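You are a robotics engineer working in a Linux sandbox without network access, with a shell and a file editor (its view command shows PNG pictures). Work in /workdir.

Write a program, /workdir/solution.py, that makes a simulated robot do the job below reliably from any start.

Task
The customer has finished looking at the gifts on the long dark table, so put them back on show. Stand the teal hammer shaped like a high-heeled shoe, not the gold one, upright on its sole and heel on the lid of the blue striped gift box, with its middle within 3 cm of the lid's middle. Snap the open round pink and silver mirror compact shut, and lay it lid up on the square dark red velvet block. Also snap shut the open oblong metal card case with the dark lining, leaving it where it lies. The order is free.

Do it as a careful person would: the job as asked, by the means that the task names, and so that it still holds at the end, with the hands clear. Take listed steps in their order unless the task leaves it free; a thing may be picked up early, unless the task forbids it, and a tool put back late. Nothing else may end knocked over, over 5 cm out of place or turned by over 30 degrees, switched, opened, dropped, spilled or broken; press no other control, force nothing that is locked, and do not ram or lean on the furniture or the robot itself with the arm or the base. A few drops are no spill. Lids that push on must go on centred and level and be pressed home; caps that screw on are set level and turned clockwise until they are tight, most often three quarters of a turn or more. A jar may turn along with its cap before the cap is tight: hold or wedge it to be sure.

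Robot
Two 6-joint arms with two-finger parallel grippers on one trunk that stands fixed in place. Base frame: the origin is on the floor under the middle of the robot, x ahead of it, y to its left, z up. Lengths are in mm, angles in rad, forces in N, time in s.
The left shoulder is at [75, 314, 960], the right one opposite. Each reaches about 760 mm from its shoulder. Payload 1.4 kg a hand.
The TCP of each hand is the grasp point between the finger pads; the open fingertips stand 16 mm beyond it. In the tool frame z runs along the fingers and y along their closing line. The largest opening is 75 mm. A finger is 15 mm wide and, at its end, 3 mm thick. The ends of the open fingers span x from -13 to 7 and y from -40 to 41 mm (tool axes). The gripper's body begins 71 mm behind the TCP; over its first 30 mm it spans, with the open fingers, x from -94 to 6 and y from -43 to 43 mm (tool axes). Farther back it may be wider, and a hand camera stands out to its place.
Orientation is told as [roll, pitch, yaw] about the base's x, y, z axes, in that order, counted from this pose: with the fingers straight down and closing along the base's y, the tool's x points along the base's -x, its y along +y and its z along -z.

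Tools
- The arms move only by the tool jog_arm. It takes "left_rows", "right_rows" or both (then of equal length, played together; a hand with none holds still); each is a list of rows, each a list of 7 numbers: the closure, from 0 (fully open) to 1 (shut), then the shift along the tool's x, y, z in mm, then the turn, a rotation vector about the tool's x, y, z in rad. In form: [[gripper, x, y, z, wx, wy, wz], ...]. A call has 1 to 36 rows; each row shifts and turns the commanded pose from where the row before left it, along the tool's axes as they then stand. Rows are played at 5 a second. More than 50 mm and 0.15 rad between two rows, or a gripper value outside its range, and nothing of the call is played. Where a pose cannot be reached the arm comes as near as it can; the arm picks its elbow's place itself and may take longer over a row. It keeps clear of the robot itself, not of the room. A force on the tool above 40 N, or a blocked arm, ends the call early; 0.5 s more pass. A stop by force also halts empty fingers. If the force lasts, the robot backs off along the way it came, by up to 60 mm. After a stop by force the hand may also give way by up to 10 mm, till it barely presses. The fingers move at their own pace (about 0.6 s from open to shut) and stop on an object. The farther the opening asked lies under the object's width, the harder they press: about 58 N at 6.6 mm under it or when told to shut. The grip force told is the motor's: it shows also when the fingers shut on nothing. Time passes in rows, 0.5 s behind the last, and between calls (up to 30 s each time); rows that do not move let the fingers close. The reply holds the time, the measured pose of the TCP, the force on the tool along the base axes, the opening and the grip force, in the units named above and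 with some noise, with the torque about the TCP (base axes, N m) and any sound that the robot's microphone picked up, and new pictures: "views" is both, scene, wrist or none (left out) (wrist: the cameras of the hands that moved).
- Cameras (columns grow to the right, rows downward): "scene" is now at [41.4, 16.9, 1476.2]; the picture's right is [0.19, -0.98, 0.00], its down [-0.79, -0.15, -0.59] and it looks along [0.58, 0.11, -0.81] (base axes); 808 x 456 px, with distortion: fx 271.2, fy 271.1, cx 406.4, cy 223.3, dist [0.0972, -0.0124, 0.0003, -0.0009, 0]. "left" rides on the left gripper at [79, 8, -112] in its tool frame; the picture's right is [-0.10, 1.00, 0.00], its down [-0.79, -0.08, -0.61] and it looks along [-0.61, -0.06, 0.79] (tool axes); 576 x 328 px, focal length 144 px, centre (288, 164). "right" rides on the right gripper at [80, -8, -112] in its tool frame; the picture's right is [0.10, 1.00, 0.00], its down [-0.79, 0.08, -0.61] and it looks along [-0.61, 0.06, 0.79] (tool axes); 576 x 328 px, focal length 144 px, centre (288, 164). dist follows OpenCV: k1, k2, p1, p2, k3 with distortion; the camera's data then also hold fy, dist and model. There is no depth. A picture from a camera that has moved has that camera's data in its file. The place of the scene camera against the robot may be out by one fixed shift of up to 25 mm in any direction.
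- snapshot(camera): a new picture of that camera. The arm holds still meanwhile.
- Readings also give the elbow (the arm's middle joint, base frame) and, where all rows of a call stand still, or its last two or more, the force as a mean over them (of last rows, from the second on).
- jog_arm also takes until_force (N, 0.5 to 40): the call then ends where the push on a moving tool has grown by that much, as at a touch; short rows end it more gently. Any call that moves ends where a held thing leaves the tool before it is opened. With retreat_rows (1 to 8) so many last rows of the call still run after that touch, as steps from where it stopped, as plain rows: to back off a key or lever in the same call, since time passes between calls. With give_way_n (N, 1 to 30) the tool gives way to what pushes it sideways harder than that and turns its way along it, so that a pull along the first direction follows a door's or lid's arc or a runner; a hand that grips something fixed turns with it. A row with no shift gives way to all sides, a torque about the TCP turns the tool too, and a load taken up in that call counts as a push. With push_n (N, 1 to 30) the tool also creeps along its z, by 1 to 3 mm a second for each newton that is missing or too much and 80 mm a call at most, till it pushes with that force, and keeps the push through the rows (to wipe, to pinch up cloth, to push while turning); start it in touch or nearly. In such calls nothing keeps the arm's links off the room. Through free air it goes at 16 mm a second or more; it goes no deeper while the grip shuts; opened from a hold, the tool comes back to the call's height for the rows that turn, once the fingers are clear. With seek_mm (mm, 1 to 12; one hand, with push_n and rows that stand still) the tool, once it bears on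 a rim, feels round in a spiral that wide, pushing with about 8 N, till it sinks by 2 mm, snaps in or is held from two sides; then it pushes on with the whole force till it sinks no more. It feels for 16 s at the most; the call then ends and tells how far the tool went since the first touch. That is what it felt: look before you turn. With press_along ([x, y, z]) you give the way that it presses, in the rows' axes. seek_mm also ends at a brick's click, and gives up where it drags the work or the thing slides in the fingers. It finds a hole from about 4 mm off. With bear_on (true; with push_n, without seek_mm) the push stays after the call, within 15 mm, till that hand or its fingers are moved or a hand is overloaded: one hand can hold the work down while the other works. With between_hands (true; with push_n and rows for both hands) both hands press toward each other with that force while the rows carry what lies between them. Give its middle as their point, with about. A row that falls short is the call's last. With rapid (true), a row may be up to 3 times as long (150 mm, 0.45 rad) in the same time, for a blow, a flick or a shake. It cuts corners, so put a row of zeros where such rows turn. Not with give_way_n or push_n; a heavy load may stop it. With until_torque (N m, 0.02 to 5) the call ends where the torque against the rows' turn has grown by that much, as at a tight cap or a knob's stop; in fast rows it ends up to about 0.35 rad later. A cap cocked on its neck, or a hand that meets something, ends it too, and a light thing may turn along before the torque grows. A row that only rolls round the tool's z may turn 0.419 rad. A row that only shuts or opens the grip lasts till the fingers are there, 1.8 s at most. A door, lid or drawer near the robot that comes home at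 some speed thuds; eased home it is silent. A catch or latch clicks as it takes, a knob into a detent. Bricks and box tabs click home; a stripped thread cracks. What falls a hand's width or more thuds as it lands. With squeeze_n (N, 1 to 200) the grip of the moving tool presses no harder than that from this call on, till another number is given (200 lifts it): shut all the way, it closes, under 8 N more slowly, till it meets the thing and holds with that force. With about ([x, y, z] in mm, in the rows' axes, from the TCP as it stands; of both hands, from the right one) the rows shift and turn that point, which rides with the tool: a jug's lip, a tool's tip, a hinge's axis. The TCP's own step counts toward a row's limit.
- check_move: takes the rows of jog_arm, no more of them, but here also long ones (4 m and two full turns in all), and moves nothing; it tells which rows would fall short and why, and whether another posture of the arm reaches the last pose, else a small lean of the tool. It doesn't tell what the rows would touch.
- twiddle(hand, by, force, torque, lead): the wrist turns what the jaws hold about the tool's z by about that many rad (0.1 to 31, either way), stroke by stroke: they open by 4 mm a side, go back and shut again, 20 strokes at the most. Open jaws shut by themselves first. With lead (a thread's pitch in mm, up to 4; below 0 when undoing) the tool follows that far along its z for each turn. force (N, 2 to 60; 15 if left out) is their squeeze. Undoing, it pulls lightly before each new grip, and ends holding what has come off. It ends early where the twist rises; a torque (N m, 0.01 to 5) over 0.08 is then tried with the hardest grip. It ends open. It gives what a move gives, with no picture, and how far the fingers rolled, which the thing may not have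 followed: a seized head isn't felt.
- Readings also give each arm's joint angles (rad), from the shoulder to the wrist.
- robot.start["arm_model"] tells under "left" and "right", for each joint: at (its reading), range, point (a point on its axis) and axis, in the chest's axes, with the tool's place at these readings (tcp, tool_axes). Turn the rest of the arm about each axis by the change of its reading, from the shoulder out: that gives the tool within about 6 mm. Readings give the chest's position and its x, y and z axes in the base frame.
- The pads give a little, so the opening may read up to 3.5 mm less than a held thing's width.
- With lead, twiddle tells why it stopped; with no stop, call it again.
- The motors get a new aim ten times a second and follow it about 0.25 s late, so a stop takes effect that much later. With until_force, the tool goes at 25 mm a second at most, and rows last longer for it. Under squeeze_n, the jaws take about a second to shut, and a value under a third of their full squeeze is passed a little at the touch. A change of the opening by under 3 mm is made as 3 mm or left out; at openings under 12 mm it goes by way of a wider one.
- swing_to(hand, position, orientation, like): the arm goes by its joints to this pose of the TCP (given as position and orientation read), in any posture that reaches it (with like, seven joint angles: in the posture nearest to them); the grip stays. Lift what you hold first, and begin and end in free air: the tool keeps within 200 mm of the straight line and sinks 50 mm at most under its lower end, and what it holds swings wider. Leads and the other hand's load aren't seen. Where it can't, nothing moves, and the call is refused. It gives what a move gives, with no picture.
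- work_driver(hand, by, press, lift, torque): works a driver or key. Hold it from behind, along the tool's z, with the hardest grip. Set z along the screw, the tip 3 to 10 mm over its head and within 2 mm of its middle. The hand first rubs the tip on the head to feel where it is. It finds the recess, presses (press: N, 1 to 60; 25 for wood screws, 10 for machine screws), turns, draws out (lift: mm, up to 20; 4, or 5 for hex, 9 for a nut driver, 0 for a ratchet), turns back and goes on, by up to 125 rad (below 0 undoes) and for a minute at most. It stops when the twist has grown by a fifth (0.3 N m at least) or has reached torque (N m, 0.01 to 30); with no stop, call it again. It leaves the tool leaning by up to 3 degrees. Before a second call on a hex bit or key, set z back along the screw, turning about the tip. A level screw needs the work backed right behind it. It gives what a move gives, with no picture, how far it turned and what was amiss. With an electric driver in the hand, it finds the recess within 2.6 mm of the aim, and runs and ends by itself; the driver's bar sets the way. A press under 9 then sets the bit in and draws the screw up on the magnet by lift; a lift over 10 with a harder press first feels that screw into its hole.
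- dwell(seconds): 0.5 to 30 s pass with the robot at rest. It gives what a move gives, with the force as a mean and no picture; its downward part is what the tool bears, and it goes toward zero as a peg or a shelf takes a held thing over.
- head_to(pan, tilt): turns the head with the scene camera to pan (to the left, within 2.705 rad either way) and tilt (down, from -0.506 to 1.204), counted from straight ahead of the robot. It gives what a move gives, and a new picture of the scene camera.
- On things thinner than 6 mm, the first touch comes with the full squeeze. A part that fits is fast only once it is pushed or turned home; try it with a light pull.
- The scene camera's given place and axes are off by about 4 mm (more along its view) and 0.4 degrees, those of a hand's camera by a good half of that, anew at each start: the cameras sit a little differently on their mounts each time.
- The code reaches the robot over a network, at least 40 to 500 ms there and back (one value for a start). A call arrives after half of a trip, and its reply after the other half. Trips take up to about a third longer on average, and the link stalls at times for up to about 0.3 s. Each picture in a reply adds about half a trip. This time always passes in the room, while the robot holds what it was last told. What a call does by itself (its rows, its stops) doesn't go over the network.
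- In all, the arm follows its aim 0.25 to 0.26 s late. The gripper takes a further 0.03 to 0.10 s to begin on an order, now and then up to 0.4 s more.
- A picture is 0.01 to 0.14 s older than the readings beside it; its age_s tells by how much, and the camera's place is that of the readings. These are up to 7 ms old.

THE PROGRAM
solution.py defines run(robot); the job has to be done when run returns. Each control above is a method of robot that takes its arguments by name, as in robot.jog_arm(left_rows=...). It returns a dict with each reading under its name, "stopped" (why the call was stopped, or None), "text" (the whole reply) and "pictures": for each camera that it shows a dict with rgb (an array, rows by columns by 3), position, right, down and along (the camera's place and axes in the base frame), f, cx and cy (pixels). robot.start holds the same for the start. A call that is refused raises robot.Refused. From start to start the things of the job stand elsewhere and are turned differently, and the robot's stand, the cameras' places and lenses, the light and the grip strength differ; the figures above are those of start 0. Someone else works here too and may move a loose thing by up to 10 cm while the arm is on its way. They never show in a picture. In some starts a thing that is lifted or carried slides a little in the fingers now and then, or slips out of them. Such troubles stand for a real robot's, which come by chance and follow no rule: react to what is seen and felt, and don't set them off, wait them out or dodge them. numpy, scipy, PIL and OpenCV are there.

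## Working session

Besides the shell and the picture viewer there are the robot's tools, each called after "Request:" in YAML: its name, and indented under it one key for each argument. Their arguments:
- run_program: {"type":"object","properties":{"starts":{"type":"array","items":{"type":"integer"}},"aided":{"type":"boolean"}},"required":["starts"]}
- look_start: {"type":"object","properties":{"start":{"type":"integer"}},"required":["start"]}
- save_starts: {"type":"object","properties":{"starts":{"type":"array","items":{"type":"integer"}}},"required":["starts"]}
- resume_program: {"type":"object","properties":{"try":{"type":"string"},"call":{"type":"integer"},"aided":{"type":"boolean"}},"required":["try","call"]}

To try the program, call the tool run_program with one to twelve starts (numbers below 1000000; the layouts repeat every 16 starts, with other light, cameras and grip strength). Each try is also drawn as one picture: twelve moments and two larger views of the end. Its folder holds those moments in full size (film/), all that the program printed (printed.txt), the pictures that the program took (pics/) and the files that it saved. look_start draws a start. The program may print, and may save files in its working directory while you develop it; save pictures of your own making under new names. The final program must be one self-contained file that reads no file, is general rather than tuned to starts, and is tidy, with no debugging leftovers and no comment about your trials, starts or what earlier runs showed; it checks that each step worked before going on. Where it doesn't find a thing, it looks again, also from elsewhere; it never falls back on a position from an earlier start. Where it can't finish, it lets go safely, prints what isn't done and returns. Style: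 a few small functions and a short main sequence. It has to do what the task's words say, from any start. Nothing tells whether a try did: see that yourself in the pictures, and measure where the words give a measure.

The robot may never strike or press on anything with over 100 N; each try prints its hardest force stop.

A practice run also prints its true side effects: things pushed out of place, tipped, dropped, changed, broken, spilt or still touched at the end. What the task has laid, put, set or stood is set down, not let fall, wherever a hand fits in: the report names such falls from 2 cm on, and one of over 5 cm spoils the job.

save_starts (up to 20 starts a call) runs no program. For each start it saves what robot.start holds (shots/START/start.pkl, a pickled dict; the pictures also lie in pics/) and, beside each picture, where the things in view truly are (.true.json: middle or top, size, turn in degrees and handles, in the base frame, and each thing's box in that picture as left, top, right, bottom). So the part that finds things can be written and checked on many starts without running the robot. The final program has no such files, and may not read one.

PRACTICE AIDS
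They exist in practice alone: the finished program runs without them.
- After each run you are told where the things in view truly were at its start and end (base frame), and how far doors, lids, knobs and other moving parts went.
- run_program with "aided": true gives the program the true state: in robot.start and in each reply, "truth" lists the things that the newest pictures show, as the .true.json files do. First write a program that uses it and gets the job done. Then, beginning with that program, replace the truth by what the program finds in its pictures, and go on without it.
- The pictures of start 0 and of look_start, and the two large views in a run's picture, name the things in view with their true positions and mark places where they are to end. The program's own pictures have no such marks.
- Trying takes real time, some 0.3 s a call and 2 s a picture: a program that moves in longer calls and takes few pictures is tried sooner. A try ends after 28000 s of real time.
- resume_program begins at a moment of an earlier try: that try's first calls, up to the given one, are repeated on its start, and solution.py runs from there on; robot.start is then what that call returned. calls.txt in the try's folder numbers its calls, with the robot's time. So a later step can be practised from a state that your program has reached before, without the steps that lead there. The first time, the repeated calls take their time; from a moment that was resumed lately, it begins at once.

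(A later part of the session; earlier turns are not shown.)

```bash
cd /workdir/dev && ls -la && wc -l p_*.py && cat mk.sh dv.sh
```

```text
total 587528
drwxr-xr-x  2 agent agent      4096 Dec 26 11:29 .
drwxr-xr-x 12 agent agent      4096 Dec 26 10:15 ..
-rw-r--r--  1 agent agent      1422 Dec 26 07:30 b0.py
-rw-r--r--  1 agent agent      2239 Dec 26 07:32 b1.py
-rw-r--r--  1 agent agent      1630 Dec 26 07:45 b2.py
-rw-r--r--  1 agent agent      1289 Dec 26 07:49 b3.py
-rw-r--r--  1 agent agent      1688 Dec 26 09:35 b4.py
-rw-r--r--  1 agent agent 595776100 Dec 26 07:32 bench.pkl
-rw-r--r--  1 agent agent       458 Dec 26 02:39 c1.py
-rw-r--r--  1 agent agent       856 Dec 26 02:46 c2.py
-rw-r--r--  1 agent agent       659 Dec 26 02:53 c3.py
-rw-r--r--  1 agent agent       637 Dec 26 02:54 c4.py
-rw-r--r--  1 agent agent    175590 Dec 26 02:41 calib.pkl
-rw-r--r--  1 agent agent      3005 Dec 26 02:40 calib.py
-rw-r--r--  1 agent agent      1060 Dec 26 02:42 calib2.py
-rw-r--r--  1 agent agent      3160 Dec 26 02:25 cam.py
-rw-r--r--  1 agent agent   5104770 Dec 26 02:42 cams003.pkl
-rw-r--r--  1 agent agent      3109 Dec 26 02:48 colstat.py
-rw-r--r--  1 agent agent      1504 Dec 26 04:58 cs.py
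-rw-r--r--  1 agent agent      2630 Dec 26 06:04 d_log.py
-rw-r--r--  1 agent agent       890 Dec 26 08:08 d_stress.py
-rw-r--r--  1 agent agent       973 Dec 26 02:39 data.py
-rw-r--r--  1 agent agent      1371 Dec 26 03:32 db.py
-rwxr-xr-x  1 agent agent        96 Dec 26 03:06 dv.sh
-rw-r--r--  1 agent agent      1221 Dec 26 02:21 e1.py
-rw-r--r--  1 agent agent       661 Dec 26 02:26 e2.py
-rw-r--r--  1 agent agent      1732 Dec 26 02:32 e3.py
-rw-r--r--  1 agent agent      1527 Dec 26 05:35 e4.py
-rw-r--r--  1 agent agent      1070 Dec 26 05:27 ev.py
-rw-r--r--  1 agent agent      3368 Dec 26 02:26 exp_base.py
-rw-r--r--  1 agent agent      1645 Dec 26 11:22 f1.py
-rw-r--r--  1 agent agent       834 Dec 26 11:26 f2.py
-rw-r--r--  1 agent agent      2668 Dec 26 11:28 f3.py
-rw-r--r--  1 agent agent       811 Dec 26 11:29 f4.py
-rw-r--r--  1 agent agent      1480 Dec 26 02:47 hm.py
-rw-r--r--  1 agent agent       962 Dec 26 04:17 inh.py
-rw-r--r--  1 agent agent      1713 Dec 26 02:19 kin.py
-rw-r--r--  1 agent agent       835 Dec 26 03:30 lay.py
-rw-r--r--  1 agent agent       570 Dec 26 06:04 lay2.py
-rw-r--r--  1 agent agent     36531 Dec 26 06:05 layouts.pkl
-rw-r--r--  1 agent agent      5026 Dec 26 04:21 lib.py
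-rwxr-xr-x  1 agent agent       117 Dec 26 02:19 mk.sh
-rw-r--r--  1 agent agent       782 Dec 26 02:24 mont.py
-rw-r--r--  1 agent agent       803 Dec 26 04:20 mv.py
-rw-r--r--  1 agent agent      1496 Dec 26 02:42 ortho.py
-rw-r--r--  1 agent agent       718 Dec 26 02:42 ortho2.py
-rw-r--r--  1 agent agent       413 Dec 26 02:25 ov.py
-rw-r--r--  1 agent agent     12534 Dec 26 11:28 p_arm.py
-rw-r--r--  1 agent agent      1890 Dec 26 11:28 p_geom.py
-rw-r--r--  1 agent agent     14461 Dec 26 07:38 p_see.bak
-rw-r--r--  1 agent agent     14804 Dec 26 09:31 p_see.py
-rw-r--r--  1 agent agent     14411 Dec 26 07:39 p_see.v1
-rw-r--r--  1 agent agent     14498 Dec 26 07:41 p_see.v3
-rw-r--r--  1 agent agent     14200 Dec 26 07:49 p_see_old.py
-rw-r--r--  1 agent agent     20551 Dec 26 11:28 p_task.py
-rw-r--r--  1 agent agent      6483 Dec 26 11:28 p_things.py
-rw-r--r--  1 agent agent      1279 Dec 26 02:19 reach.py
-rw-r--r--  1 agent agent       916 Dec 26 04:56 sl.py
-rw-r--r--  1 agent agent      1111 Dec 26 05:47 sl2.py
-rw-r--r--  1 agent agent       246 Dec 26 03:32 t1.py
-rw-r--r--  1 agent agent       768 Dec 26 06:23 t10.py
-rw-r--r--  1 agent agent      1074 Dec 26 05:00 t11.py
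-rw-r--r--  1 agent agent       870 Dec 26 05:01 t12.py
-rw-r--r--  1 agent agent      2694 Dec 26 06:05 t13.py
-rw-r--r--  1 agent agent       860 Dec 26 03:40 t2.py
-rw-r--r--  1 agent agent      1299 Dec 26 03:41 t3.py
-rw-r--r--  1 agent agent       647 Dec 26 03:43 t4.py
-rw-r--r--  1 agent agent      1154 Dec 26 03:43 t5.py
-rw-r--r--  1 agent agent      1127 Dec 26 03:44 t6.py
-rw-r--r--  1 agent agent       976 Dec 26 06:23 t7.py
-rw-r--r--  1 agent agent       978 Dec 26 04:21 t8.py
-rw-r--r--  1 agent agent      1010 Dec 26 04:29 t9.py
-rw-r--r--  1 agent agent      1592 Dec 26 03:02 t_hand.py
-rw-r--r--  1 agent agent       957 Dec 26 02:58 t_head.py
-rw-r--r--  1 agent agent       723 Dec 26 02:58 t_tab.py
-rw-r--r--  1 agent agent       903 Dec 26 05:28 ti.py
-rw-r--r--  1 agent agent       648 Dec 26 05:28 tr.py
-rw-r--r--  1 agent agent       972 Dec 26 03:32 tune.py
-rw-r--r--  1 agent agent      1108 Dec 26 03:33 tune2.py
-rw-r--r--  1 agent agent       541 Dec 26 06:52 u1.py
-rw-r--r--  1 agent agent      1064 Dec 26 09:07 u10.py
-rw-r--r--  1 agent agent      1170 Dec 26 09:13 u11.py
-rw-r--r--  1 agent agent      1373 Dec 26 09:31 u12.py
-rw-r--r--  1 agent agent      1055 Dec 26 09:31 u13.py
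-rw-r--r--  1 agent agent       825 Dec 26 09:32 u14.py
-rw-r--r--  1 agent agent      1139 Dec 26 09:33 u15.py
-rw-r--r--  1 agent agent       525 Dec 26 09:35 u16.py
-rw-r--r--  1 agent agent       945 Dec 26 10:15 u17.py
-rw-r--r--  1 agent agent      1058 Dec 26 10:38 u18.py
-rw-r--r--  1 agent agent       622 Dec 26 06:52 u2.py
-rw-r--r--  1 agent agent      1727 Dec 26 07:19 u3.py
-rw-r--r--  1 agent agent       510 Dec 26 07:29 u4.py
-rw-r--r--  1 agent agent       304 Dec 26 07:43 u5.py
-rw-r--r--  1 agent agent       687 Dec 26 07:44 u6.py
-rw-r--r--  1 agent agent       840 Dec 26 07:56 u7.py
-rw-r--r--  1 agent agent      1019 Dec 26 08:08 u8.py
-rw-r--r--  1 agent agent       918 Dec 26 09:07 u9.py
-rw-r--r--  1 agent agent       911 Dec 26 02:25 vp.py
-rw-r--r--  1 agent agent       600 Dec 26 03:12 w.py
-rw-r--r--  1 agent agent       720 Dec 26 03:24 w2.py
-rw-r--r--  1 agent agent       467 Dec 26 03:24 x1.py
-rw-r--r--  1 agent agent      1904 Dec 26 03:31 x2.py
-rw-r--r--  1 agent agent       494 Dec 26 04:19 x3.py
-rw-r--r--  1 agent agent       918 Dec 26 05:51 x4.py
-rw-r--r--  1 agent agent       730 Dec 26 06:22 x5.py
-rw-r--r--  1 agent agent       748 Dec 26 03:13 z.py
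  244 p_arm.py
   59 p_geom.py
  278 p_see.py
  268 p_see_old.py
  445 p_task.py
  141 p_things.py
 1435 total
#!/bin/bash
cd /workdir/dev; cat "$@" > ../solution.py; python3 -m py_compile ../solution.py && wc -l ../solution.py
#!/bin/bash
cd /workdir/dev; ./mk.sh p_geom.py p_things.py p_see.py p_arm.py p_task.py d_log.py
```

```bash
cd /workdir/dev && cat p_geom.py p_things.py
```

```text
"""Put the gifts back on show: shut the card case and the compact, stand the teal
shoe hammer on the blue gift box and lay the compact on the velvet block.

Things are found by matching small solid models against colour maps, first in the head
camera and then from close by in a hand camera.  Lengths are in mm, angles in degrees
unless they are called rad.
"""
from contextlib import contextmanager, suppress
from copy import copy
from dataclasses import dataclass, replace
from itertools import product

import cv2
import numpy as np
from scipy.spatial.transform import Rotation

UP = np.array([0.0, 0.0, 1.0])
FINGERS_DOWN = np.diag([-1.0, 1.0, -1.0])
TABLE_TOP = 760.0       # the table's height; each arm refines it by touch
WORK_DISTANCE = 570.0   # this far ahead of the robot there is table
HALO = 7.0              # width of the band round a model that must not look like it
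FINGERTIP = 16.0        # how far the fingertips stand beyond the TCP
FULL_OPENING = 75.0


# ---------------------------------------------------------------- geometry

def turn(rotvec):
    return Rotation.from_rotvec(rotvec).as_matrix()


def rotvec_of(matrix):
    return Rotation.from_matrix(matrix).as_rotvec()


def about_z(angle):
    return turn(np.radians(angle) * UP)


def unit(v):
    return v / np.linalg.norm(v, axis=-1, keepdims=True)


def tool_axes(heading, tilt):
    """Fingers leaning by tilt from straight down toward heading, and closing level."""
    return about_z(heading) @ turn([0, -np.radians(tilt), 0]) @ FINGERS_DOWN


def block(xs, ys, zs):
    return np.array(list(product(xs, ys, zs)), float)


def disc(x, radius, *heights):
    a = np.linspace(0, 2 * np.pi, 24, endpoint=False)
    return np.vstack([np.c_[x + radius * np.cos(a), radius * np.sin(a), np.full(24, z)] for z in heights])


def ramp(value, zero, one):
    return np.clip((value - zero) / (one - zero), 0, 1)


# ---------------------------------------------------------------- the things
# A model is a list of convex parts, (colour, corner points).  Its origin is the middle of
# its footprint; x runs from heel to toe, or from the hinge to the catch.

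SOLE = [(-83, 77, 6), (-74, 75, 14), (-62, 71, 15), (-50, 66, 14), (-34, 56, 12), (-20, 42, 13),
        (-5, 27, 15), (10, 15, 18), (25, 7, 23)]                                              # x, top, half width
TOE = [(14, 10, 32, 20), (30, 1, 30, 23), (50, 0, 25, 21), (70, 1, 19, 14), (84, 6, 14, 3)]   # x, low, high, half width
HEEL = [(0, 10), (2, 11.5), (15, 9.5), (23, 7), (65, 15)]                                     # z, radius
WAIST = np.array([-46.0, 0, 54])                        # where the hammer is held
HOLDS = [([-14, 0, 32], 45), ([-67, 0, 34], 90), ([45, 0, 13], 0)]   # shank, heel and toe, and how each runs
FEET = np.array([[-67.0, 0, 0], [45, 0, 0]])            # where it stands
HINGES = {"compact": np.array([-27.0, 0, 7]), "case": np.array([-34.0, 0, 10])}
LID_OPEN = 100.0
LID_THICKNESS = 6.0
SHOE_HEIGHT = 76.0
LYING_HEIGHT = 18.0     # of the middle of a shoe that lies on its side
BOX_HEIGHT = 73.0
BLOCK_HEIGHT = 30.0


def shoe_parts(colour, insole):
    def strips(sections, low, high, share=1.0):
        cuts = [block([x], [-w * share, w * share], [z + low, z + high]) for x, z, w in sections]
        return [np.vstack(pair) for pair in zip(cuts, cuts[1:])]
    toe = [np.vstack([block([x], [-w, w], [low, (low + high) / 2]), block([x], [-w / 2, w / 2], [high])])
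           for x, low, high, w in TOE]
    heel = [disc(-67, radius, z) for z, radius in HEEL]
    return ([(insole, strip) for strip in strips(SOLE, -2.5, 0)]
            + [("dark", strip) for strip in strips(SOLE, -8, -2.5)]
            + [("other", strip) for strip in strips(SOLE[1:4], 0, 0.5, 0.5)]
            + [(colour, np.vstack(pair)) for pair in zip(toe, toe[1:])] + [("mirror", disc(22, 17, 35))]
            + [("black", np.vstack(heel[:3])), ("mirror", np.vstack(heel[2:4])), (colour, np.vstack(heel[3:]))])


def lid_parts(kind, angle, parts):
    swing = turn([0, -np.radians(angle), 0])
    return [(colour, points @ swing.T + HINGES[kind]) for colour, points in parts]


def compact_parts(angle):
    lid = [("mirror", disc(27, 27, 0, 5)), ("bright" if angle < 60 else "mirror", disc(27, 25.5, 5, 7)),
           ("metal", block([54, 59], [-6, 6], [-1, 3]))] + [("rose", disc(27, 9, 7.5))] * (angle < LID_OPEN)
    base = [("other", disc(0, 27, 0, 5)), ("metal" if angle else "other", disc(0, 27, 6))]
    return base + lid_parts("compact", angle, lid)


def case_parts(angle):
    lid = [("other", block([0, 65], [-47, 47], [0, 3])), ("bright", block([0, 65], [-47, 47], [3, 6])),
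           ("metal", block([65, 68], [-47, 47], [0, 6]))]
    return ([("metal", block([-34, 34], [-47, 47], [0, 10])), ("lining", block([-30, 30], [-43, 43], [9, 10]))]
            + lid_parts("case", angle, lid))


def box_parts(colour, half_length, height):
    return [(colour, block([4 - half_length, half_length - 4], [-55, 55], [0, height - 20])),
            (colour, block([-half_length, half_length], [-59, 59], [height - 20, height]))]


def gift_box_parts():
    return box_parts("blue", 84, BOX_HEIGHT) + [("ribbon", block([26, 39], [-59, 59], [BOX_HEIGHT])),
                                                ("label", block([-46, -17], [-36, -22], [BOX_HEIGHT]))]


def velvet_parts():
    """The velvet has come up at the corner toward +x and +y, and its tack with it."""
    flap = np.array([[0, 46, 31], [46, 0, 31], [46, 46, 39.0]])
    tacks = [disc(0, 4.2, 32) + corner for corner in block([-36.5, 36.5], [-36.5, 36.5], [0])[:3]]
    return ([("dark", block([-50, 50], [-50, 50], [0, 29])), ("velvet", block([-46, 46], [-46, 46], [BLOCK_HEIGHT])),
             ("velvet", flap)] + [("tack", tack) for tack in tacks + [disc(0, 5.7, 38) + [35, 35, 0]]])


MODELS = {
    "teal hammer": lambda _: shoe_parts("teal", "white"),
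    "gold hammer": lambda _: shoe_parts("gold", "other"),
    "blue box": lambda _: gift_box_parts(),
    "white box": lambda _: box_parts("metal", 79, 65) + [("white", block([-79, 79], [-59, 59], [65]))],
    "velvet block": lambda _: velvet_parts(),
    "compact": compact_parts,
    "case": case_parts,
}
KEY_COLOUR = {"teal hammer": "teal", "gold hammer": "gold", "blue box": "blue", "white box": "white",
              "velvet block": "velvet", "compact": "metal", "case": "metal"}
LID_ANGLES = (0.0, 35.0, 55.0, 72.0, 86.0, LID_OPEN)
SYMMETRY = {"white box": 180, "velvet block": 90}
LIKE_TURNS = {"velvet block": 90, "compact": 15}


@dataclass
class Thing:
    kind: str
    at: np.ndarray
    yaw: float = 0.0
    lid: float = 0.0
    score: float = 0.0    # how much of the picture it explained
    fit: float = 0.0      # how well the picture bore the model out, 1 at best
    shown: float = 0.0    # the share of it that was in sight
    close: bool = False   # whether it has been looked at from close by
    fallen: int = 0       # 1 or -1 if it lies on its right or left side

    @property
    def axes(self):
        return about_z(self.yaw) @ turn([self.fallen * np.pi / 2, 0, 0])

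    @property
    def origin(self):
        return self.at + abs(self.fallen) * (LYING_HEIGHT * UP - SHOE_HEIGHT / 2 * self.axes[:, 2])

    @property
    def middle(self):
        return self.at + UP * self.bounds()[1] / 2

    @property
    def perched(self):
        return self.at[2] > TABLE_TOP + 20

    def states(self):
        """The ways in which the thing may be found at its place."""
        if self.kind == "teal hammer":
            return [replace(self, fallen=side) for side in (0, 1, -1)]
        return [replace(self, lid=lid) for lid in (LID_ANGLES if self.kind in HINGES and not self.perched else [0.0])]

    def place(self, points):
        return points @ self.axes.T + self.origin

    def parts(self):
        return MODELS[self.kind](self.lid)

    def solids(self):
        return [self.place(points) for _, points in self.parts()]

    def bounds(self):
        points = np.vstack([points for _, points in self.parts()])
        return points.min(0), points.max(0)

    def distance(self, points):
        """Distance of the points from the boxes round the parts."""
        local = (points - self.origin) @ self.axes
        return np.min([np.linalg.norm(local - np.clip(local, p.min(0), p.max(0)), axis=-1)
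                       for _, p in self.parts()], 0)
```

```bash
cd /workdir/dev && cat p_see.py
```

```text
# ---------------------------------------------------------------- seeing

class View:
    """A picture and its camera.  Solids that hide part of it can be masked out."""

    def __init__(self, picture, table=None):
        self.rgb, self.table = picture["rgb"], table
        self.at = np.array(picture["position"], float)
        self.axes = np.array([picture["right"], picture["down"], picture["along"]], float).T
        self.focal = np.array([picture["f"], picture.get("fy", picture["f"])])
        self.centre = np.array([picture["cx"], picture["cy"]]) - 0.5
        self.dist = np.array(picture.get("dist", np.zeros(5)), float)
        self.free = np.ones(self.rgb.shape[:2], np.uint8)
        log = np.log(cv2.GaussianBlur(self.rgb.astype(np.float32), (0, 0), 0.7) + 8)
        self.colour = np.dstack([log.mean(2), log[..., 0] - log[..., 1], log[..., 2] - log[..., 1]])

    def project(self, points):
        local = (points - self.at) @ self.axes
        xy = local[..., :2] / np.maximum(local[..., 2:], 1e-3)
        r2 = np.minimum((xy ** 2).sum(-1, keepdims=True), 5)
        k1, k2, p1, p2, k3 = self.dist
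        xy = xy * (1 + r2 * (k1 + r2 * (k2 + r2 * k3)) + 2 * xy @ [[p2], [p1]]) + r2 * [p2, p1]
        return np.clip(xy * self.focal + self.centre, -1e4, 1e4)

    def rays(self, pixels):
        xy = cv2.undistortPoints(((pixels - self.centre) / self.focal)[:, None], np.eye(3), self.dist)
        return unit(np.c_[xy[:, 0], np.ones(len(xy))] @ self.axes.T)

    def without(self, solids, margin=3):
        """The view with convex solids masked out."""
        view = copy(self)
        view.free = self.free.copy()
        for points in solids:
            if ((points - self.at) @ self.axes[:, 2]).min() > 1:
                outline = cv2.convexHull(np.int32(self.project(points)))
                cv2.fillConvexPoly(view.free, outline, 0)
                cv2.polylines(view.free, [outline], True, 0, 2 * margin)
        return view

    def sample(self, points):
        """Colours at a grid of points, and which of the points can be seen."""
        pixels = self.project(points).astype(np.float32)
        return (cv2.remap(self.colour, pixels, None, cv2.INTER_LINEAR, borderMode=cv2.BORDER_REPLICATE),
                cv2.remap(self.free, pixels, None, cv2.INTER_NEAREST) > 0)

    def edges(self):
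        """The planes through the camera and each straight edge, and the edges' lengths."""
        grey = 255 * (cv2.cvtColor(self.rgb, cv2.COLOR_RGB2GRAY) / 255) ** 0.6
        ends = cv2.createLineSegmentDetector().detect(grey.astype(np.uint8))[0].reshape(-1, 2, 2).astype(float)
        length = np.linalg.norm(ends[:, 0] - ends[:, 1], axis=1)
        columns, rows = np.int32(ends.mean(1)).T
        keep = (length > 14) & (self.free[rows, columns] > 0)
        return unit(np.cross(self.rays(ends[keep, 0]), self.rays(ends[keep, 1]))), length[keep]


def alignment(normals, length, frames):
    """How much edge length runs along the axes of each of the frames."""
    off = np.abs(normals @ frames).min(-1)
    return (np.exp(-0.5 * (off / 0.012) ** 2) * length).sum(-1)


class Table:
    """The table top, as a band across the room, found in a head picture."""

    def __init__(self, view):
        frames = turn(np.outer(np.radians(np.arange(-45, 45, 0.2)), UP))
        self.axes = frames[alignment(*view.edges(), frames).argmax()]
        depths = np.arange(150.0, 1000.0, 3)
        profile = np.median(view.sample(self.grid(depths, np.linspace(-450, 450, 90)))[0], 0)
        self.usual = np.median(profile[abs(depths - WORK_DISTANCE) < 100], 0)
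        edge = (abs(profile - self.usual) > [0.3, 0.09, 0.09]).any(1)
        self.near = depths[edge & (depths < WORK_DISTANCE)].max(initial=depths[0])
        self.far = depths[edge & (depths > WORK_DISTANCE)].min(initial=depths[-1])
        self.middle = self.axes @ [(self.near + self.far) / 2, 0, TABLE_TOP]

    def grid(self, depths, widths):
        return np.dstack(np.broadcast_arrays(depths, widths[:, None], TABLE_TOP)) @ self.axes.T

    def inside(self, points):
        """How far the points lie from the nearer edge; below zero off the table."""
        return (self.far - self.near) / 2 - abs((points - self.middle) @ self.axes[:, 0])

    def colour(self, view, near):
        """The colour of the top near a place, under the cast that the view's camera has."""
        colour, seen = view.sample(self.grid(np.linspace(self.near + 25, self.far - 25, 40),
                                             near @ self.axes[:, 1] + np.linspace(-250, 250, 60)))
        usual = self.usual
        for slack in ([1.0, 0.48, 0.4], [0.7, 0.16, 0.14]):
            wood = colour[seen & (abs(colour - usual) < slack).all(2)]
            usual = np.median(wood, 0) if len(wood) > 20 else usual
        return usual

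    def backdrop(self, view, rays, colour):
        """Which of the rays pass the far edge and show the colour of the wall behind it."""
        ground = view.at + rays * (TABLE_TOP - view.at[2]) / np.minimum(rays[..., 2:], -1e-3)
        across = np.median(ground @ self.axes[:, 1]) + np.linspace(-250, 250, 30)
        wall, seen = view.sample(self.grid(self.far + np.linspace(20, 200, 20), across))
        like_wall = (abs(colour - np.median(wall[seen], 0)) < [0.22, 0.07, 0.07]).all(2) if seen.any() else False
        return like_wall & (ground @ self.axes[:, 0] > self.far - 15)


def camera_skew(view, room):
    """The small turn of a camera that lines the edges in its picture up with the room."""
    normals, length = view.edges()
    steps = np.radians(np.arange(-9.0, 9.1))
    turns = turn(block(steps, steps, steps))
    skew = turns[alignment(normals, length, turns.transpose(0, 2, 1) @ room).argmax()]
    noise = np.hypot(0.002, 1.3 * length ** -1.5)
    for slack in (0.01, 0.006, 0.003, 0, 0):
        turned = normals @ skew.T
        along = room.T[np.abs(turned @ room).argmin(1)]
        off, variance = (turned * along).sum(1), noise ** 2 + slack ** 2
        slope = np.cross(turned, along)
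        weighted = slope.T / variance / (1 + off ** 2 / variance / 2) ** 2
        skew = turn(-np.linalg.solve(weighted @ slope + 100 * np.eye(3), weighted @ off)) @ skew
    return rotvec_of(skew)


INLAYS = ("tack", "ribbon", "label")        # drawn over the rest of a model
WEIGHTS = {"mirror": 0.6, "other": 0.2, "dark": 0.3, "rose": 3, "ribbon": 3, "label": 4}
HALO_WEIGHTS = {"compact": 1.4}             # keeps a small pale thing off a large one


def evidence(colour):
    """For each model colour, a map from -1 (speaks against it) to 1 (shows it).

    The colours come as lightness, redness and blueness, counted from the table's.
    """
    light, red, blue = colour.transpose(2, 0, 1)
    yellow = ramp(blue, -0.09, -0.17) * ramp(light, 0.5, 0.8)
    odd = (1 - yellow) * np.maximum.reduce([ramp(light, 0.2, 0.5), ramp(light, -0.5, -0.9), ramp(red, -0.07, -0.17),
                                            ramp(red, 0.1, 0.25), ramp(abs(blue), 0.05, 0.13)])
    plain = ramp(red, -0.5, -0.35) * ramp(red, 0.1, 0) * ramp(abs(blue), 0.25, 0.15)
    cold = ramp(red, -0.3, -0.48)
    greenish = ramp(blue + 0.35 * red, 0.04, -0.02)
    shows = {
        "metal": np.maximum(odd * plain, ramp(light, -0.7, -1.1)),
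        "bright": ramp(light, 0.15, 0.45) * (1 - cold) * (1 - yellow) * ramp(blue, -0.25, -0.15),
        "white": ramp(light, 0.45, 0.85) * plain,
        "black": ramp(light, -0.3, -0.7) * (1 - cold),
        "teal": cold * greenish * ramp(blue, -0.1, 0),
        "blue": cold * (1 - greenish) * ramp(light, -0.5, -0.1),
        "gold": ramp(blue, -0.2, -0.35) * ramp(red, -0.17, -0.1) * ramp(light, -0.2, 0.1),
        "lining": ramp(blue, 0.06, 0.14) * ramp(red, 0, -0.06) * (1 - cold) * ramp(light, 0.7, 0.4),
        "velvet": ramp(blue, 0.04, 0.1) * ramp(red, -0.14, -0.06),
    }
    maps = {name: 2 * value - 1 + 0.5 * odd * (1 - value) for name, value in shows.items()}
    maps["tack"] = 2 * np.maximum(ramp(blue, 0.04, -0.04), ramp(light, 0.7, 1.0)) - 1
    maps["rose"] = WEIGHTS["rose"] * (2 * ramp(red, -0.16, -0.04) * ramp(light, 0.25, 0.5) - 1)
    maps["ribbon"] = WEIGHTS["ribbon"] * maps["velvet"]
    maps["label"] = WEIGHTS["label"] * maps["white"]
    maps["mirror"] = odd * (1 - 0.7 * cold) - 0.4
    maps["other"] = 0.6 * odd - 0.4
    maps["dark"] = 0.6 * ramp(light, -0.1, -0.45) - 0.3 - 0.5 * shows["velvet"]
    return maps


def like_velvet(colour, seen):
    """Which colours are those of the velvet, whose sheen looks pale pink from a low angle."""
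    velvet = colour[seen & (evidence(colour)["velvet"] > 0)]
    return len(velvet) > 0 and (abs(colour - np.median(velvet, 0)) < [0.3, 0.12, 0.12]).all(2)


class Patch:
    """What a pinhole camera at the view's place would see looking straight at a thing."""

    def __init__(self, view, thing, reach, grain, normal=UP):
        low, high = thing.bounds()
        self.eye, along = view.at, thing.middle - view.at
        right = unit(np.cross(along, view.axes[:, 1]))
        self.axes = np.column_stack([right, np.cross(unit(along), right), unit(along)])
        self.focal = np.linalg.norm(along) / grain
        self.half = int((np.linalg.norm(np.maximum(high, -low) * [1, 1, 0.5]) * 1.25 + HALO) / grain)
        self.reach = int(np.ceil(reach / grain))
        self.halo = np.ones((2 * int(np.ceil(HALO / grain)) + 1,) * 2, np.uint8)
        steps = np.arange(-self.half - self.reach, self.half + self.reach + 1)
        rays = self.ray(np.dstack(np.meshgrid(steps, steps)))
        colour, self.seen = view.sample(self.eye + rays)
        wall = view.table.backdrop(view, rays, colour)
        colour -= view.table.colour(view, thing.at)
        bare = self.seen & (abs(colour) < [0.4, 0.15, 0.1]).all(2)
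        if bare.mean() > 0.1:
            colour -= np.median(colour[bare], 0)
        if KEY_COLOUR[thing.kind] == "metal":
            colour[wall | (thing.perched and like_velvet(colour, self.seen))] = 0
        self.maps = {name: np.float32(value * self.seen) for name, value in evidence(colour).items()}
        self.maps["white"][wall] = 0
        self.spill = np.maximum(self.maps[KEY_COLOUR[thing.kind]], 0) * HALO_WEIGHTS.get(thing.kind, 1)
        rays = rays[self.half:-self.half, self.half:-self.half]
        self.shifts = rays / np.maximum(rays @ normal / (along @ normal), 1e-3)[..., None] - along
        self.barred = (np.linalg.norm(self.shifts, axis=2) > reach) | (view.table.inside(thing.at + self.shifts) < 0)

    def ray(self, offset):
        return offset @ self.axes[:, :2].T + self.focal * self.axes[:, 2]

    def draw(self, thing):
        """One silhouette for each colour of the model."""
        parts = [(colour, (thing.place(points) - self.eye) @ self.axes) for colour, points in thing.parts()]
        colours = sorted({colour for colour, _ in parts})
        canvas = np.zeros((2 * self.half + 1,) * 2, np.uint8)
        for colour, points in sorted(parts, key=lambda part: (part[0] in INLAYS, -np.linalg.norm(part[1].mean(0)))):
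            pixels = self.focal * points[:, :2] / np.maximum(points[:, 2:], 10) + self.half
            cv2.fillConvexPoly(canvas, cv2.convexHull(np.int32(16 * pixels)), colours.index(colour) + 1, shift=4)
        return {colour: np.float32(canvas == i + 1) for i, colour in enumerate(colours)}

    def match(self, thing):
        """The thing, slid to where it explains most of the picture."""
        shapes = self.draw(thing)
        whole = sum(shapes.values())
        halo = cv2.dilate(whole, self.halo) - whole
        score = sum(cv2.matchTemplate(self.maps[colour], shape, cv2.TM_CCORR) for colour, shape in shapes.items())
        score -= cv2.matchTemplate(self.spill, halo, cv2.TM_CCORR)
        score[self.barred] -= 1e5
        best = np.unravel_index(score.argmax(), score.shape)
        worth = sum(shape * WEIGHTS.get(colour, 1) for colour, shape in shapes.items()) + 1e-6
        shown = (worth * self.seen[best[0]:, best[1]:][:len(worth), :len(worth)]).sum()
        return replace(thing, at=thing.at + self.shifts[best].round(6), score=score[best],
                       fit=score[best] / max(shown, 0.8 * worth.sum()), shown=shown / worth.sum())


def best(things):
    return max(things, key=lambda thing: thing.score)


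def fittest(things):
    return max(things, key=lambda thing: thing.fit)


def best_match(view, variants, reach, grain, normal=UP):
    patch = Patch(view, variants[0], reach, grain, normal)
    if patch.barred.all() or patch.maps[KEY_COLOUR[variants[0].kind]].max() < 0.3:
        variants = variants[:1]
    return best(patch.match(variant) for variant in variants)


def refine(view, thing, reach=14):
    """Shift and turn a thing on its level till it matches best."""
    for reach, span, grain in ((reach, 12, 2.5), (10, 8, 1.8), (5, 3, 1.2), (3, 1.5, 0.8)):
        variants = [replace(thing, yaw=thing.yaw + span * k) for k in (0, -0.5, 0.5, -1, 1)]
        thing = best_match(view, variants, reach, grain)
    return thing


def refine_across(view, thing):
    """Shift a thing across the line of sight till it matches best."""
    for reach, grain in ((20, 2.0), (10, 1.2), (6, 1.0), (4, 0.8), (3, 0.8)):
        thing = best_match(view, [thing], reach, grain, unit(thing.middle - view.at))
    return thing


def refine_range(view, thing):
    """Place a thing that is seen from close by from its size, whatever its level."""
    for reach, span, grain in [(8, 16, 1.8)] * 3 + [(5, 8, 1.2), (3, 4, 0.8), (2, 2, 0.8)]:
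        ray = unit(thing.middle - view.at)
        variants = [replace(thing, at=thing.at + ray * span * k, yaw=thing.yaw + span * j / 4)
                    for k, j in product((0, -0.5, 0.5, -1, 1), (0, -1, 1))]
        thing = best_match(view, variants, reach, grain, ray)
    return thing


def refine_turn(view, thing):
    """Choose between the turns of a thing that differ only in its small parts."""
    yaws = thing.yaw + np.arange(0, 360, LIKE_TURNS.get(thing.kind, 360))
    return best_match(view, [replace(thing, yaw=yaw) for yaw in yaws], 4, 0.8)


def search(view, guess, reach, swivel=180):
    """The best match for a thing within reach (x, y) of a guess, and within swivel of its yaw."""
    tile = np.linalg.norm(guess.at - view.at) / 12
    xs, ys = (2 * tile * (np.arange(n) - (n - 1) / 2) for n in np.ceil(np.broadcast_to(reach, 2) / tile))
    swivel = min(swivel, SYMMETRY.get(guess.kind, 360) / 2)
    yaws = guess.yaw + np.arange(-swivel, swivel + 1, 15.0)
    found = [best_match(view, [replace(guess, at=guess.at + shift, yaw=yaw) for yaw in yaws], 1.5 * tile, 3.5)
             for shift in block(xs, ys, [0])]
    found = [refine(view, thing) for thing in sorted(found, key=lambda thing: -thing.score)[:3]]
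    return max(found, key=lambda thing: thing.score * abs(thing.fit))
```

```bash
cd /workdir/dev && cat p_arm.py
```

```text
# ---------------------------------------------------------------- the arms
# A pose is (position, axes) of the tool as it truly stands.  The readings are turned from
# that by a few degrees; joint offsets learnt from the hand's pictures make up for it.

CAMERA = np.array([79.0, 0, -112])      # in the tool frame
LEVER = 200.0                           # mm that a rad weighs in the inverse kinematics


def hand_solids(opening):
    def finger(side):
        return np.vstack([block(xs, side * (opening / 2 + np.array([0, width])), [z]) for xs, width, z in
                          (([-5, 1], 2, FINGERTIP), ([-13, 7], 7, -8), ([-55, 6], 24, -71))])
    return [finger(1), finger(-1), block([-94, 6], [-48, 48], [-101, -71]), block([-74, -15], [-30, 30], [-170, -101])]


def outline(solids):
    """Points along the lines between the corners of convex solids, some 6 mm apart."""
    shares = np.linspace(0, 1, 9)[:, None, None, None]
    points = np.vstack([(shares * s[:, None] + (1 - shares) * s).reshape(-1, 3) for s in solids])
    return points[np.unique(np.round(points / 14), axis=0, return_index=True)[1]]


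def raised(pose, height):
    """The pose higher up, and a little drawn back if the fingers lean, which eases the reach."""
    return pose[0] + height * (UP - pose[1][:, 2] * [0.5, 0.5, 0]), pose[1]


def moved(pose, before, after):
    """Where a hand gets to that takes a thing from one place to another."""
    spin = after.axes @ before.axes.T
    return after.origin + spin @ (pose[0] - before.origin), spin @ pose[1]


class Trouble(Exception):
    """A step can't be carried on as it stands."""


class Arm:
    def __init__(self, robot, side):
        self.robot, self.side, self.reply = robot, side, robot.start
        model = {name: np.array(value, float) for name, value in robot.start["arm_model"][side].items()}
        chest, chest_axes = np.array(robot.start["chest position"]), np.array(robot.start["chest axes"])
        self.used = model["axis"].any(1)
        self.rest, self.limits = model["at"][self.used], model["range"][self.used].T
        self.pivots = model["point"][self.used] @ chest_axes + chest
        self.hinges = unit(model["axis"][self.used] @ chest_axes)
        self.tcp, self.tool = model["tcp"] @ chest_axes + chest, turn(rotvec_of((model["tool_axes"] @ chest_axes).T))
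        self.sightings, self.offsets = [], np.zeros(len(self.rest))
        self.rise = 0.0         # true height less read height
        self.opening = FULL_OPENING
        self.load = []          # the parts of a held thing, in the tool frame
        self.heard = ""
        self.setbacks = 0       # how often the present step has gone wrong

    def read(self, name):
        return np.array(self.reply[f"{self.side}_{name}"], float)

    @property
    def joints(self):
        return self.read("joint angles")[self.used]

    @property
    def position(self):
        return self.read("position") + self.rise * UP

    @property
    def read_axes(self):
        return Rotation.from_euler("xyz", self.read("orientation")).as_matrix() @ FINGERS_DOWN

    @property
    def axes(self):
        return self.skew(self.joints) @ self.read_axes

    def bearing(self, point):
        x, y, _ = point - self.pivots[0]
        return np.degrees(np.arctan2(y, x))

    def chain(self, joints):
        """Position, axes as read, and Jacobian of the tool for each row of joint angles."""
        rot, shift, hinges, pivots = np.eye(3)[None].repeat(len(joints), 0), 0, [], []
        for hinge, pivot, angle in zip(self.hinges, self.pivots, (joints - self.rest).T):
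            hinges.append(rot @ hinge)
            pivots.append(rot @ pivot + shift)
            rot = rot @ turn(np.outer(angle, hinge))
            shift = pivots[-1] - rot @ pivot
        tcp, hinges = rot @ self.tcp + shift, np.stack(hinges, 2)
        sweeps = np.cross(hinges, tcp[..., None] - np.stack(pivots, 2), axis=1)
        return tcp + self.rise * UP, rot @ self.tool, np.concatenate([sweeps, hinges], 1)

    def skew(self, joints):
        return turn(self.chain(joints[None])[2][0, 3:] @ self.offsets)

    def solve(self, positions, axes):
        """Joint angles for many poses at once, and how far each is missed."""
        joints, weights = np.tile(self.rest, (len(positions), 1)), np.repeat([1, LEVER], 3)
        for _ in range(40):
            tcp, tool, jacobian = self.chain(joints)
            tool = turn(jacobian[:, 3:] @ self.offsets) @ tool
            miss = np.c_[positions - tcp, rotvec_of(axes @ tool.transpose(0, 2, 1))] * weights
            slope = jacobian.transpose(0, 2, 1) * weights
            step = np.linalg.solve(slope @ slope.transpose(0, 2, 1) + 100 * np.eye(6), slope @ miss[..., None])[..., 0]
            joints = np.clip(joints + step / np.maximum(1, abs(step).max(1, keepdims=True) / 0.4), *self.limits)
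        return joints, np.linalg.norm(miss, axis=1)

    def strain(self, positions, axes):
        """A cost for poses with a stretched elbow or a joint near its end; infinite beyond reach."""
        joints, miss = self.solve(positions, axes)
        room = np.minimum(joints - self.limits[0], self.limits[1] - joints).min(1)
        return np.where(miss < 2, 100 * ramp(joints[:, 2], 1.2, 0.3) ** 2 + 40 * ramp(room, 0.35, 0) ** 2, np.inf)

    def clearance(self, positions, axes, things, opening):
        """The least distance from the hand and its load to the things, for each pose."""
        solids = hand_solids(opening) + [block([6, 94], [-22, 22], [-127, -97]), *self.load]
        points = positions[:, None] + outline(solids) @ axes.transpose(0, 2, 1)
        least = np.full(len(points), 60.0)
        for thing in things:
            near = np.linalg.norm(points - thing.at, axis=2) < 180
            gaps = np.full(near.shape, np.inf)
            gaps[near] = thing.distance(points[near])
            least = np.minimum(least, gaps.min(1))
        return least

    def look(self, table):
        """A view from the hand's camera, set right by the room's edges."""
        self.play([(self.position, self.read_axes)], views="wrist")
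        solids = [s @ self.read_axes.T + self.read("position") for s in hand_solids(self.read("width")) + self.load]
        view = View(self.reply["pictures"][self.side], table).without(solids)
        self.sightings.append((self.chain(self.joints[None])[2][0, 3:], camera_skew(view, table.axes)))
        slopes, skews = (np.array(column) for column in zip(*self.sightings))
        trust = fresh = 0.9 ** np.arange(len(skews))[::-1]
        for _ in range(8):
            self.offsets = np.linalg.solve(np.einsum("n,nij,nik->jk", trust, slopes, slopes) + 0.01 * np.eye(6),
                                           np.einsum("n,nij,ni->j", trust, slopes, skews))
            trust = fresh / (1 + ((skews - slopes @ self.offsets) ** 2).sum(1) / 0.015 ** 2)
        view.at = self.position + self.skew(self.joints) @ (view.at - self.read("position"))
        view.axes = self.skew(self.joints) @ view.axes
        return view

    def gauge_height(self, view, thing):
        """Learn the hand's true height from how large a thing looks; gives the thing's place by that."""
        ranged = refine_range(view, thing)
        error = ranged.at[2] - thing.at[2]
        if abs(self.rise - error) > 22:
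            return thing
        self.rise -= error
        view.at[2] -= error
        return replace(ranged, at=np.r_[ranged.at[:2], thing.at[2]])

    def play(self, path, **options):
        """Go through a list of (position, axes as read), counted from the present reading."""
        rows, closure = [], 1 - self.opening / FULL_OPENING
        for (here, axes), (there, next_axes) in zip([(self.position, self.read_axes)] + path, path):
            rows.append([float(v) for v in (closure, *(there - here) @ axes, *rotvec_of(axes.T @ next_axes))])
        for first in range(0, len(rows), 36):
            self.reply = self.robot.jog_arm(**{f"{self.side}_rows": rows[first:first + 36]}, **options)
            self.heard += str(self.reply.get("heard", ""))
            if self.load and self.read("width") < 1.5:
                self.load = []
                raise Trouble("it slipped out of the fingers")
            if self.reply["stopped"]:
                break

    def line(self, start, end, pace):
        """Poses from one pose to another, with a soft start and end."""
        shift, spin = end[0] - start[0], rotvec_of(end[1] @ start[1].T)
        count = int(1.6 * max(np.linalg.norm(shift) / pace, np.linalg.norm(spin) / 0.1)) + 1
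        shares = (1 - np.cos(np.linspace(0, np.pi, count + 1)[1:])) / 2
        return [(start[0] + s * shift, turn(s * spin) @ start[1]) for s in shares]

    def glide(self, position, axes, pace=20, share=1.0):
        """Go straight toward a pose, by a share of the way, and let the arm come to rest."""
        start = self.position, self.read_axes
        spin = rotvec_of(axes @ self.axes.T)
        path = self.line(start, (start[0] + share * (position - start[0]), turn(share * spin) @ start[1]), pace)
        self.play(path + path[-1:])

    def move(self, position, axes, pace=20, within=2.0):
        """Go straight to a pose and take out what the soft joints leave."""
        for share in (1, 0.8, 0.7, 0.7, 0.7):
            self.glide(position, axes, pace, share)
            miss = max(np.linalg.norm(position - self.position), 100 * np.linalg.norm(rotvec_of(axes @ self.axes.T)))
            if miss < within or self.reply["stopped"]:
                break
        if miss > within + 10:
            raise Trouble("the hand can't get there")

    def travel(self, position, axes, things):
        """Go by the joints to a pose in free air, rising first as far as the things demand."""
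        goal = self.solve(position[None], axes[None])[0][0]
        for _ in range(3):
            count = int(1.6 * abs(goal - self.joints).max() / 0.08) + 2
            shares = (1 - np.cos(np.linspace(0, np.pi, count)))[:, None] / 2
            points, tools, _ = self.chain(self.joints + shares * (goal - self.joints))
            points += (1 - shares) * (self.position - points[0])
            for height in min(self.position[2], position[2]) + np.arange(0, 200, 10):
                points[:, 2] = np.maximum(points[:, 2], height)
                if self.clearance(points, self.skew(goal) @ tools, things, self.opening).min() > 34:
                    break
            if points[0, 2] > self.position[2] + 6:
                self.move(points[0], self.axes, pace=25, within=12)
            poses = [(self.position, self.read_axes)] + list(zip(points, tools))[1:]
            self.play([pose for a, b in zip(poses, poses[1:]) for pose in self.line(a, b, 70)])
            if np.linalg.norm(self.position - points[-1]) < 40:
                return self.move(position, axes, within=4)
        raise Trouble("the arm can't get there")

    def grip(self, opening, **options):
        self.opening = opening
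        self.play([(self.position, self.read_axes)] * 2, **options)

    def let_go(self):
        """Let the load settle between barely parted fingers, then open them and rise."""
        if self.load:
            self.load, width = [], self.read("width")
            self.grip(width + 6)
            self.grip(min(width + 27, 63))
            if abs(self.axes[2, 1]) > 0.4:      # one finger lies under the thing
                self.move(self.position - 45 * self.axes[:, 2], self.axes, pace=8, within=8)
        self.withdraw()

    def withdraw(self):
        self.glide(*raised((self.position, self.axes), 65))
        self.grip(FULL_OPENING)

    def touch_down(self, position, axes, beyond):
        """Sink toward a pose till something bears the hand, and rest there lightly.

        Gives the height of the touch over the pose, or None if there was none so far past it.
        """
        if self.position[2] > position[2] + 16:
            self.glide(position + 12 * UP, axes, pace=10)
        lag = 0.0
        while (height := self.position[2] - position[2]) > -beyond:
            if lag > 7 + np.clip(height, 0, 10):
                self.glide(np.r_[position[:2], self.position[2] + lag / 0.8], self.axes, share=0.8)
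                return height
            if lag < 3:
                self.glide(np.r_[position[:2], self.position[2] - 4 / 0.7], axes, share=0.7)
            else:
                self.glide(self.position - 4 * UP, self.axes)
            lag = max(0.0, lag + 3.5 - (position[2] + height - self.position[2]))
        return None
```

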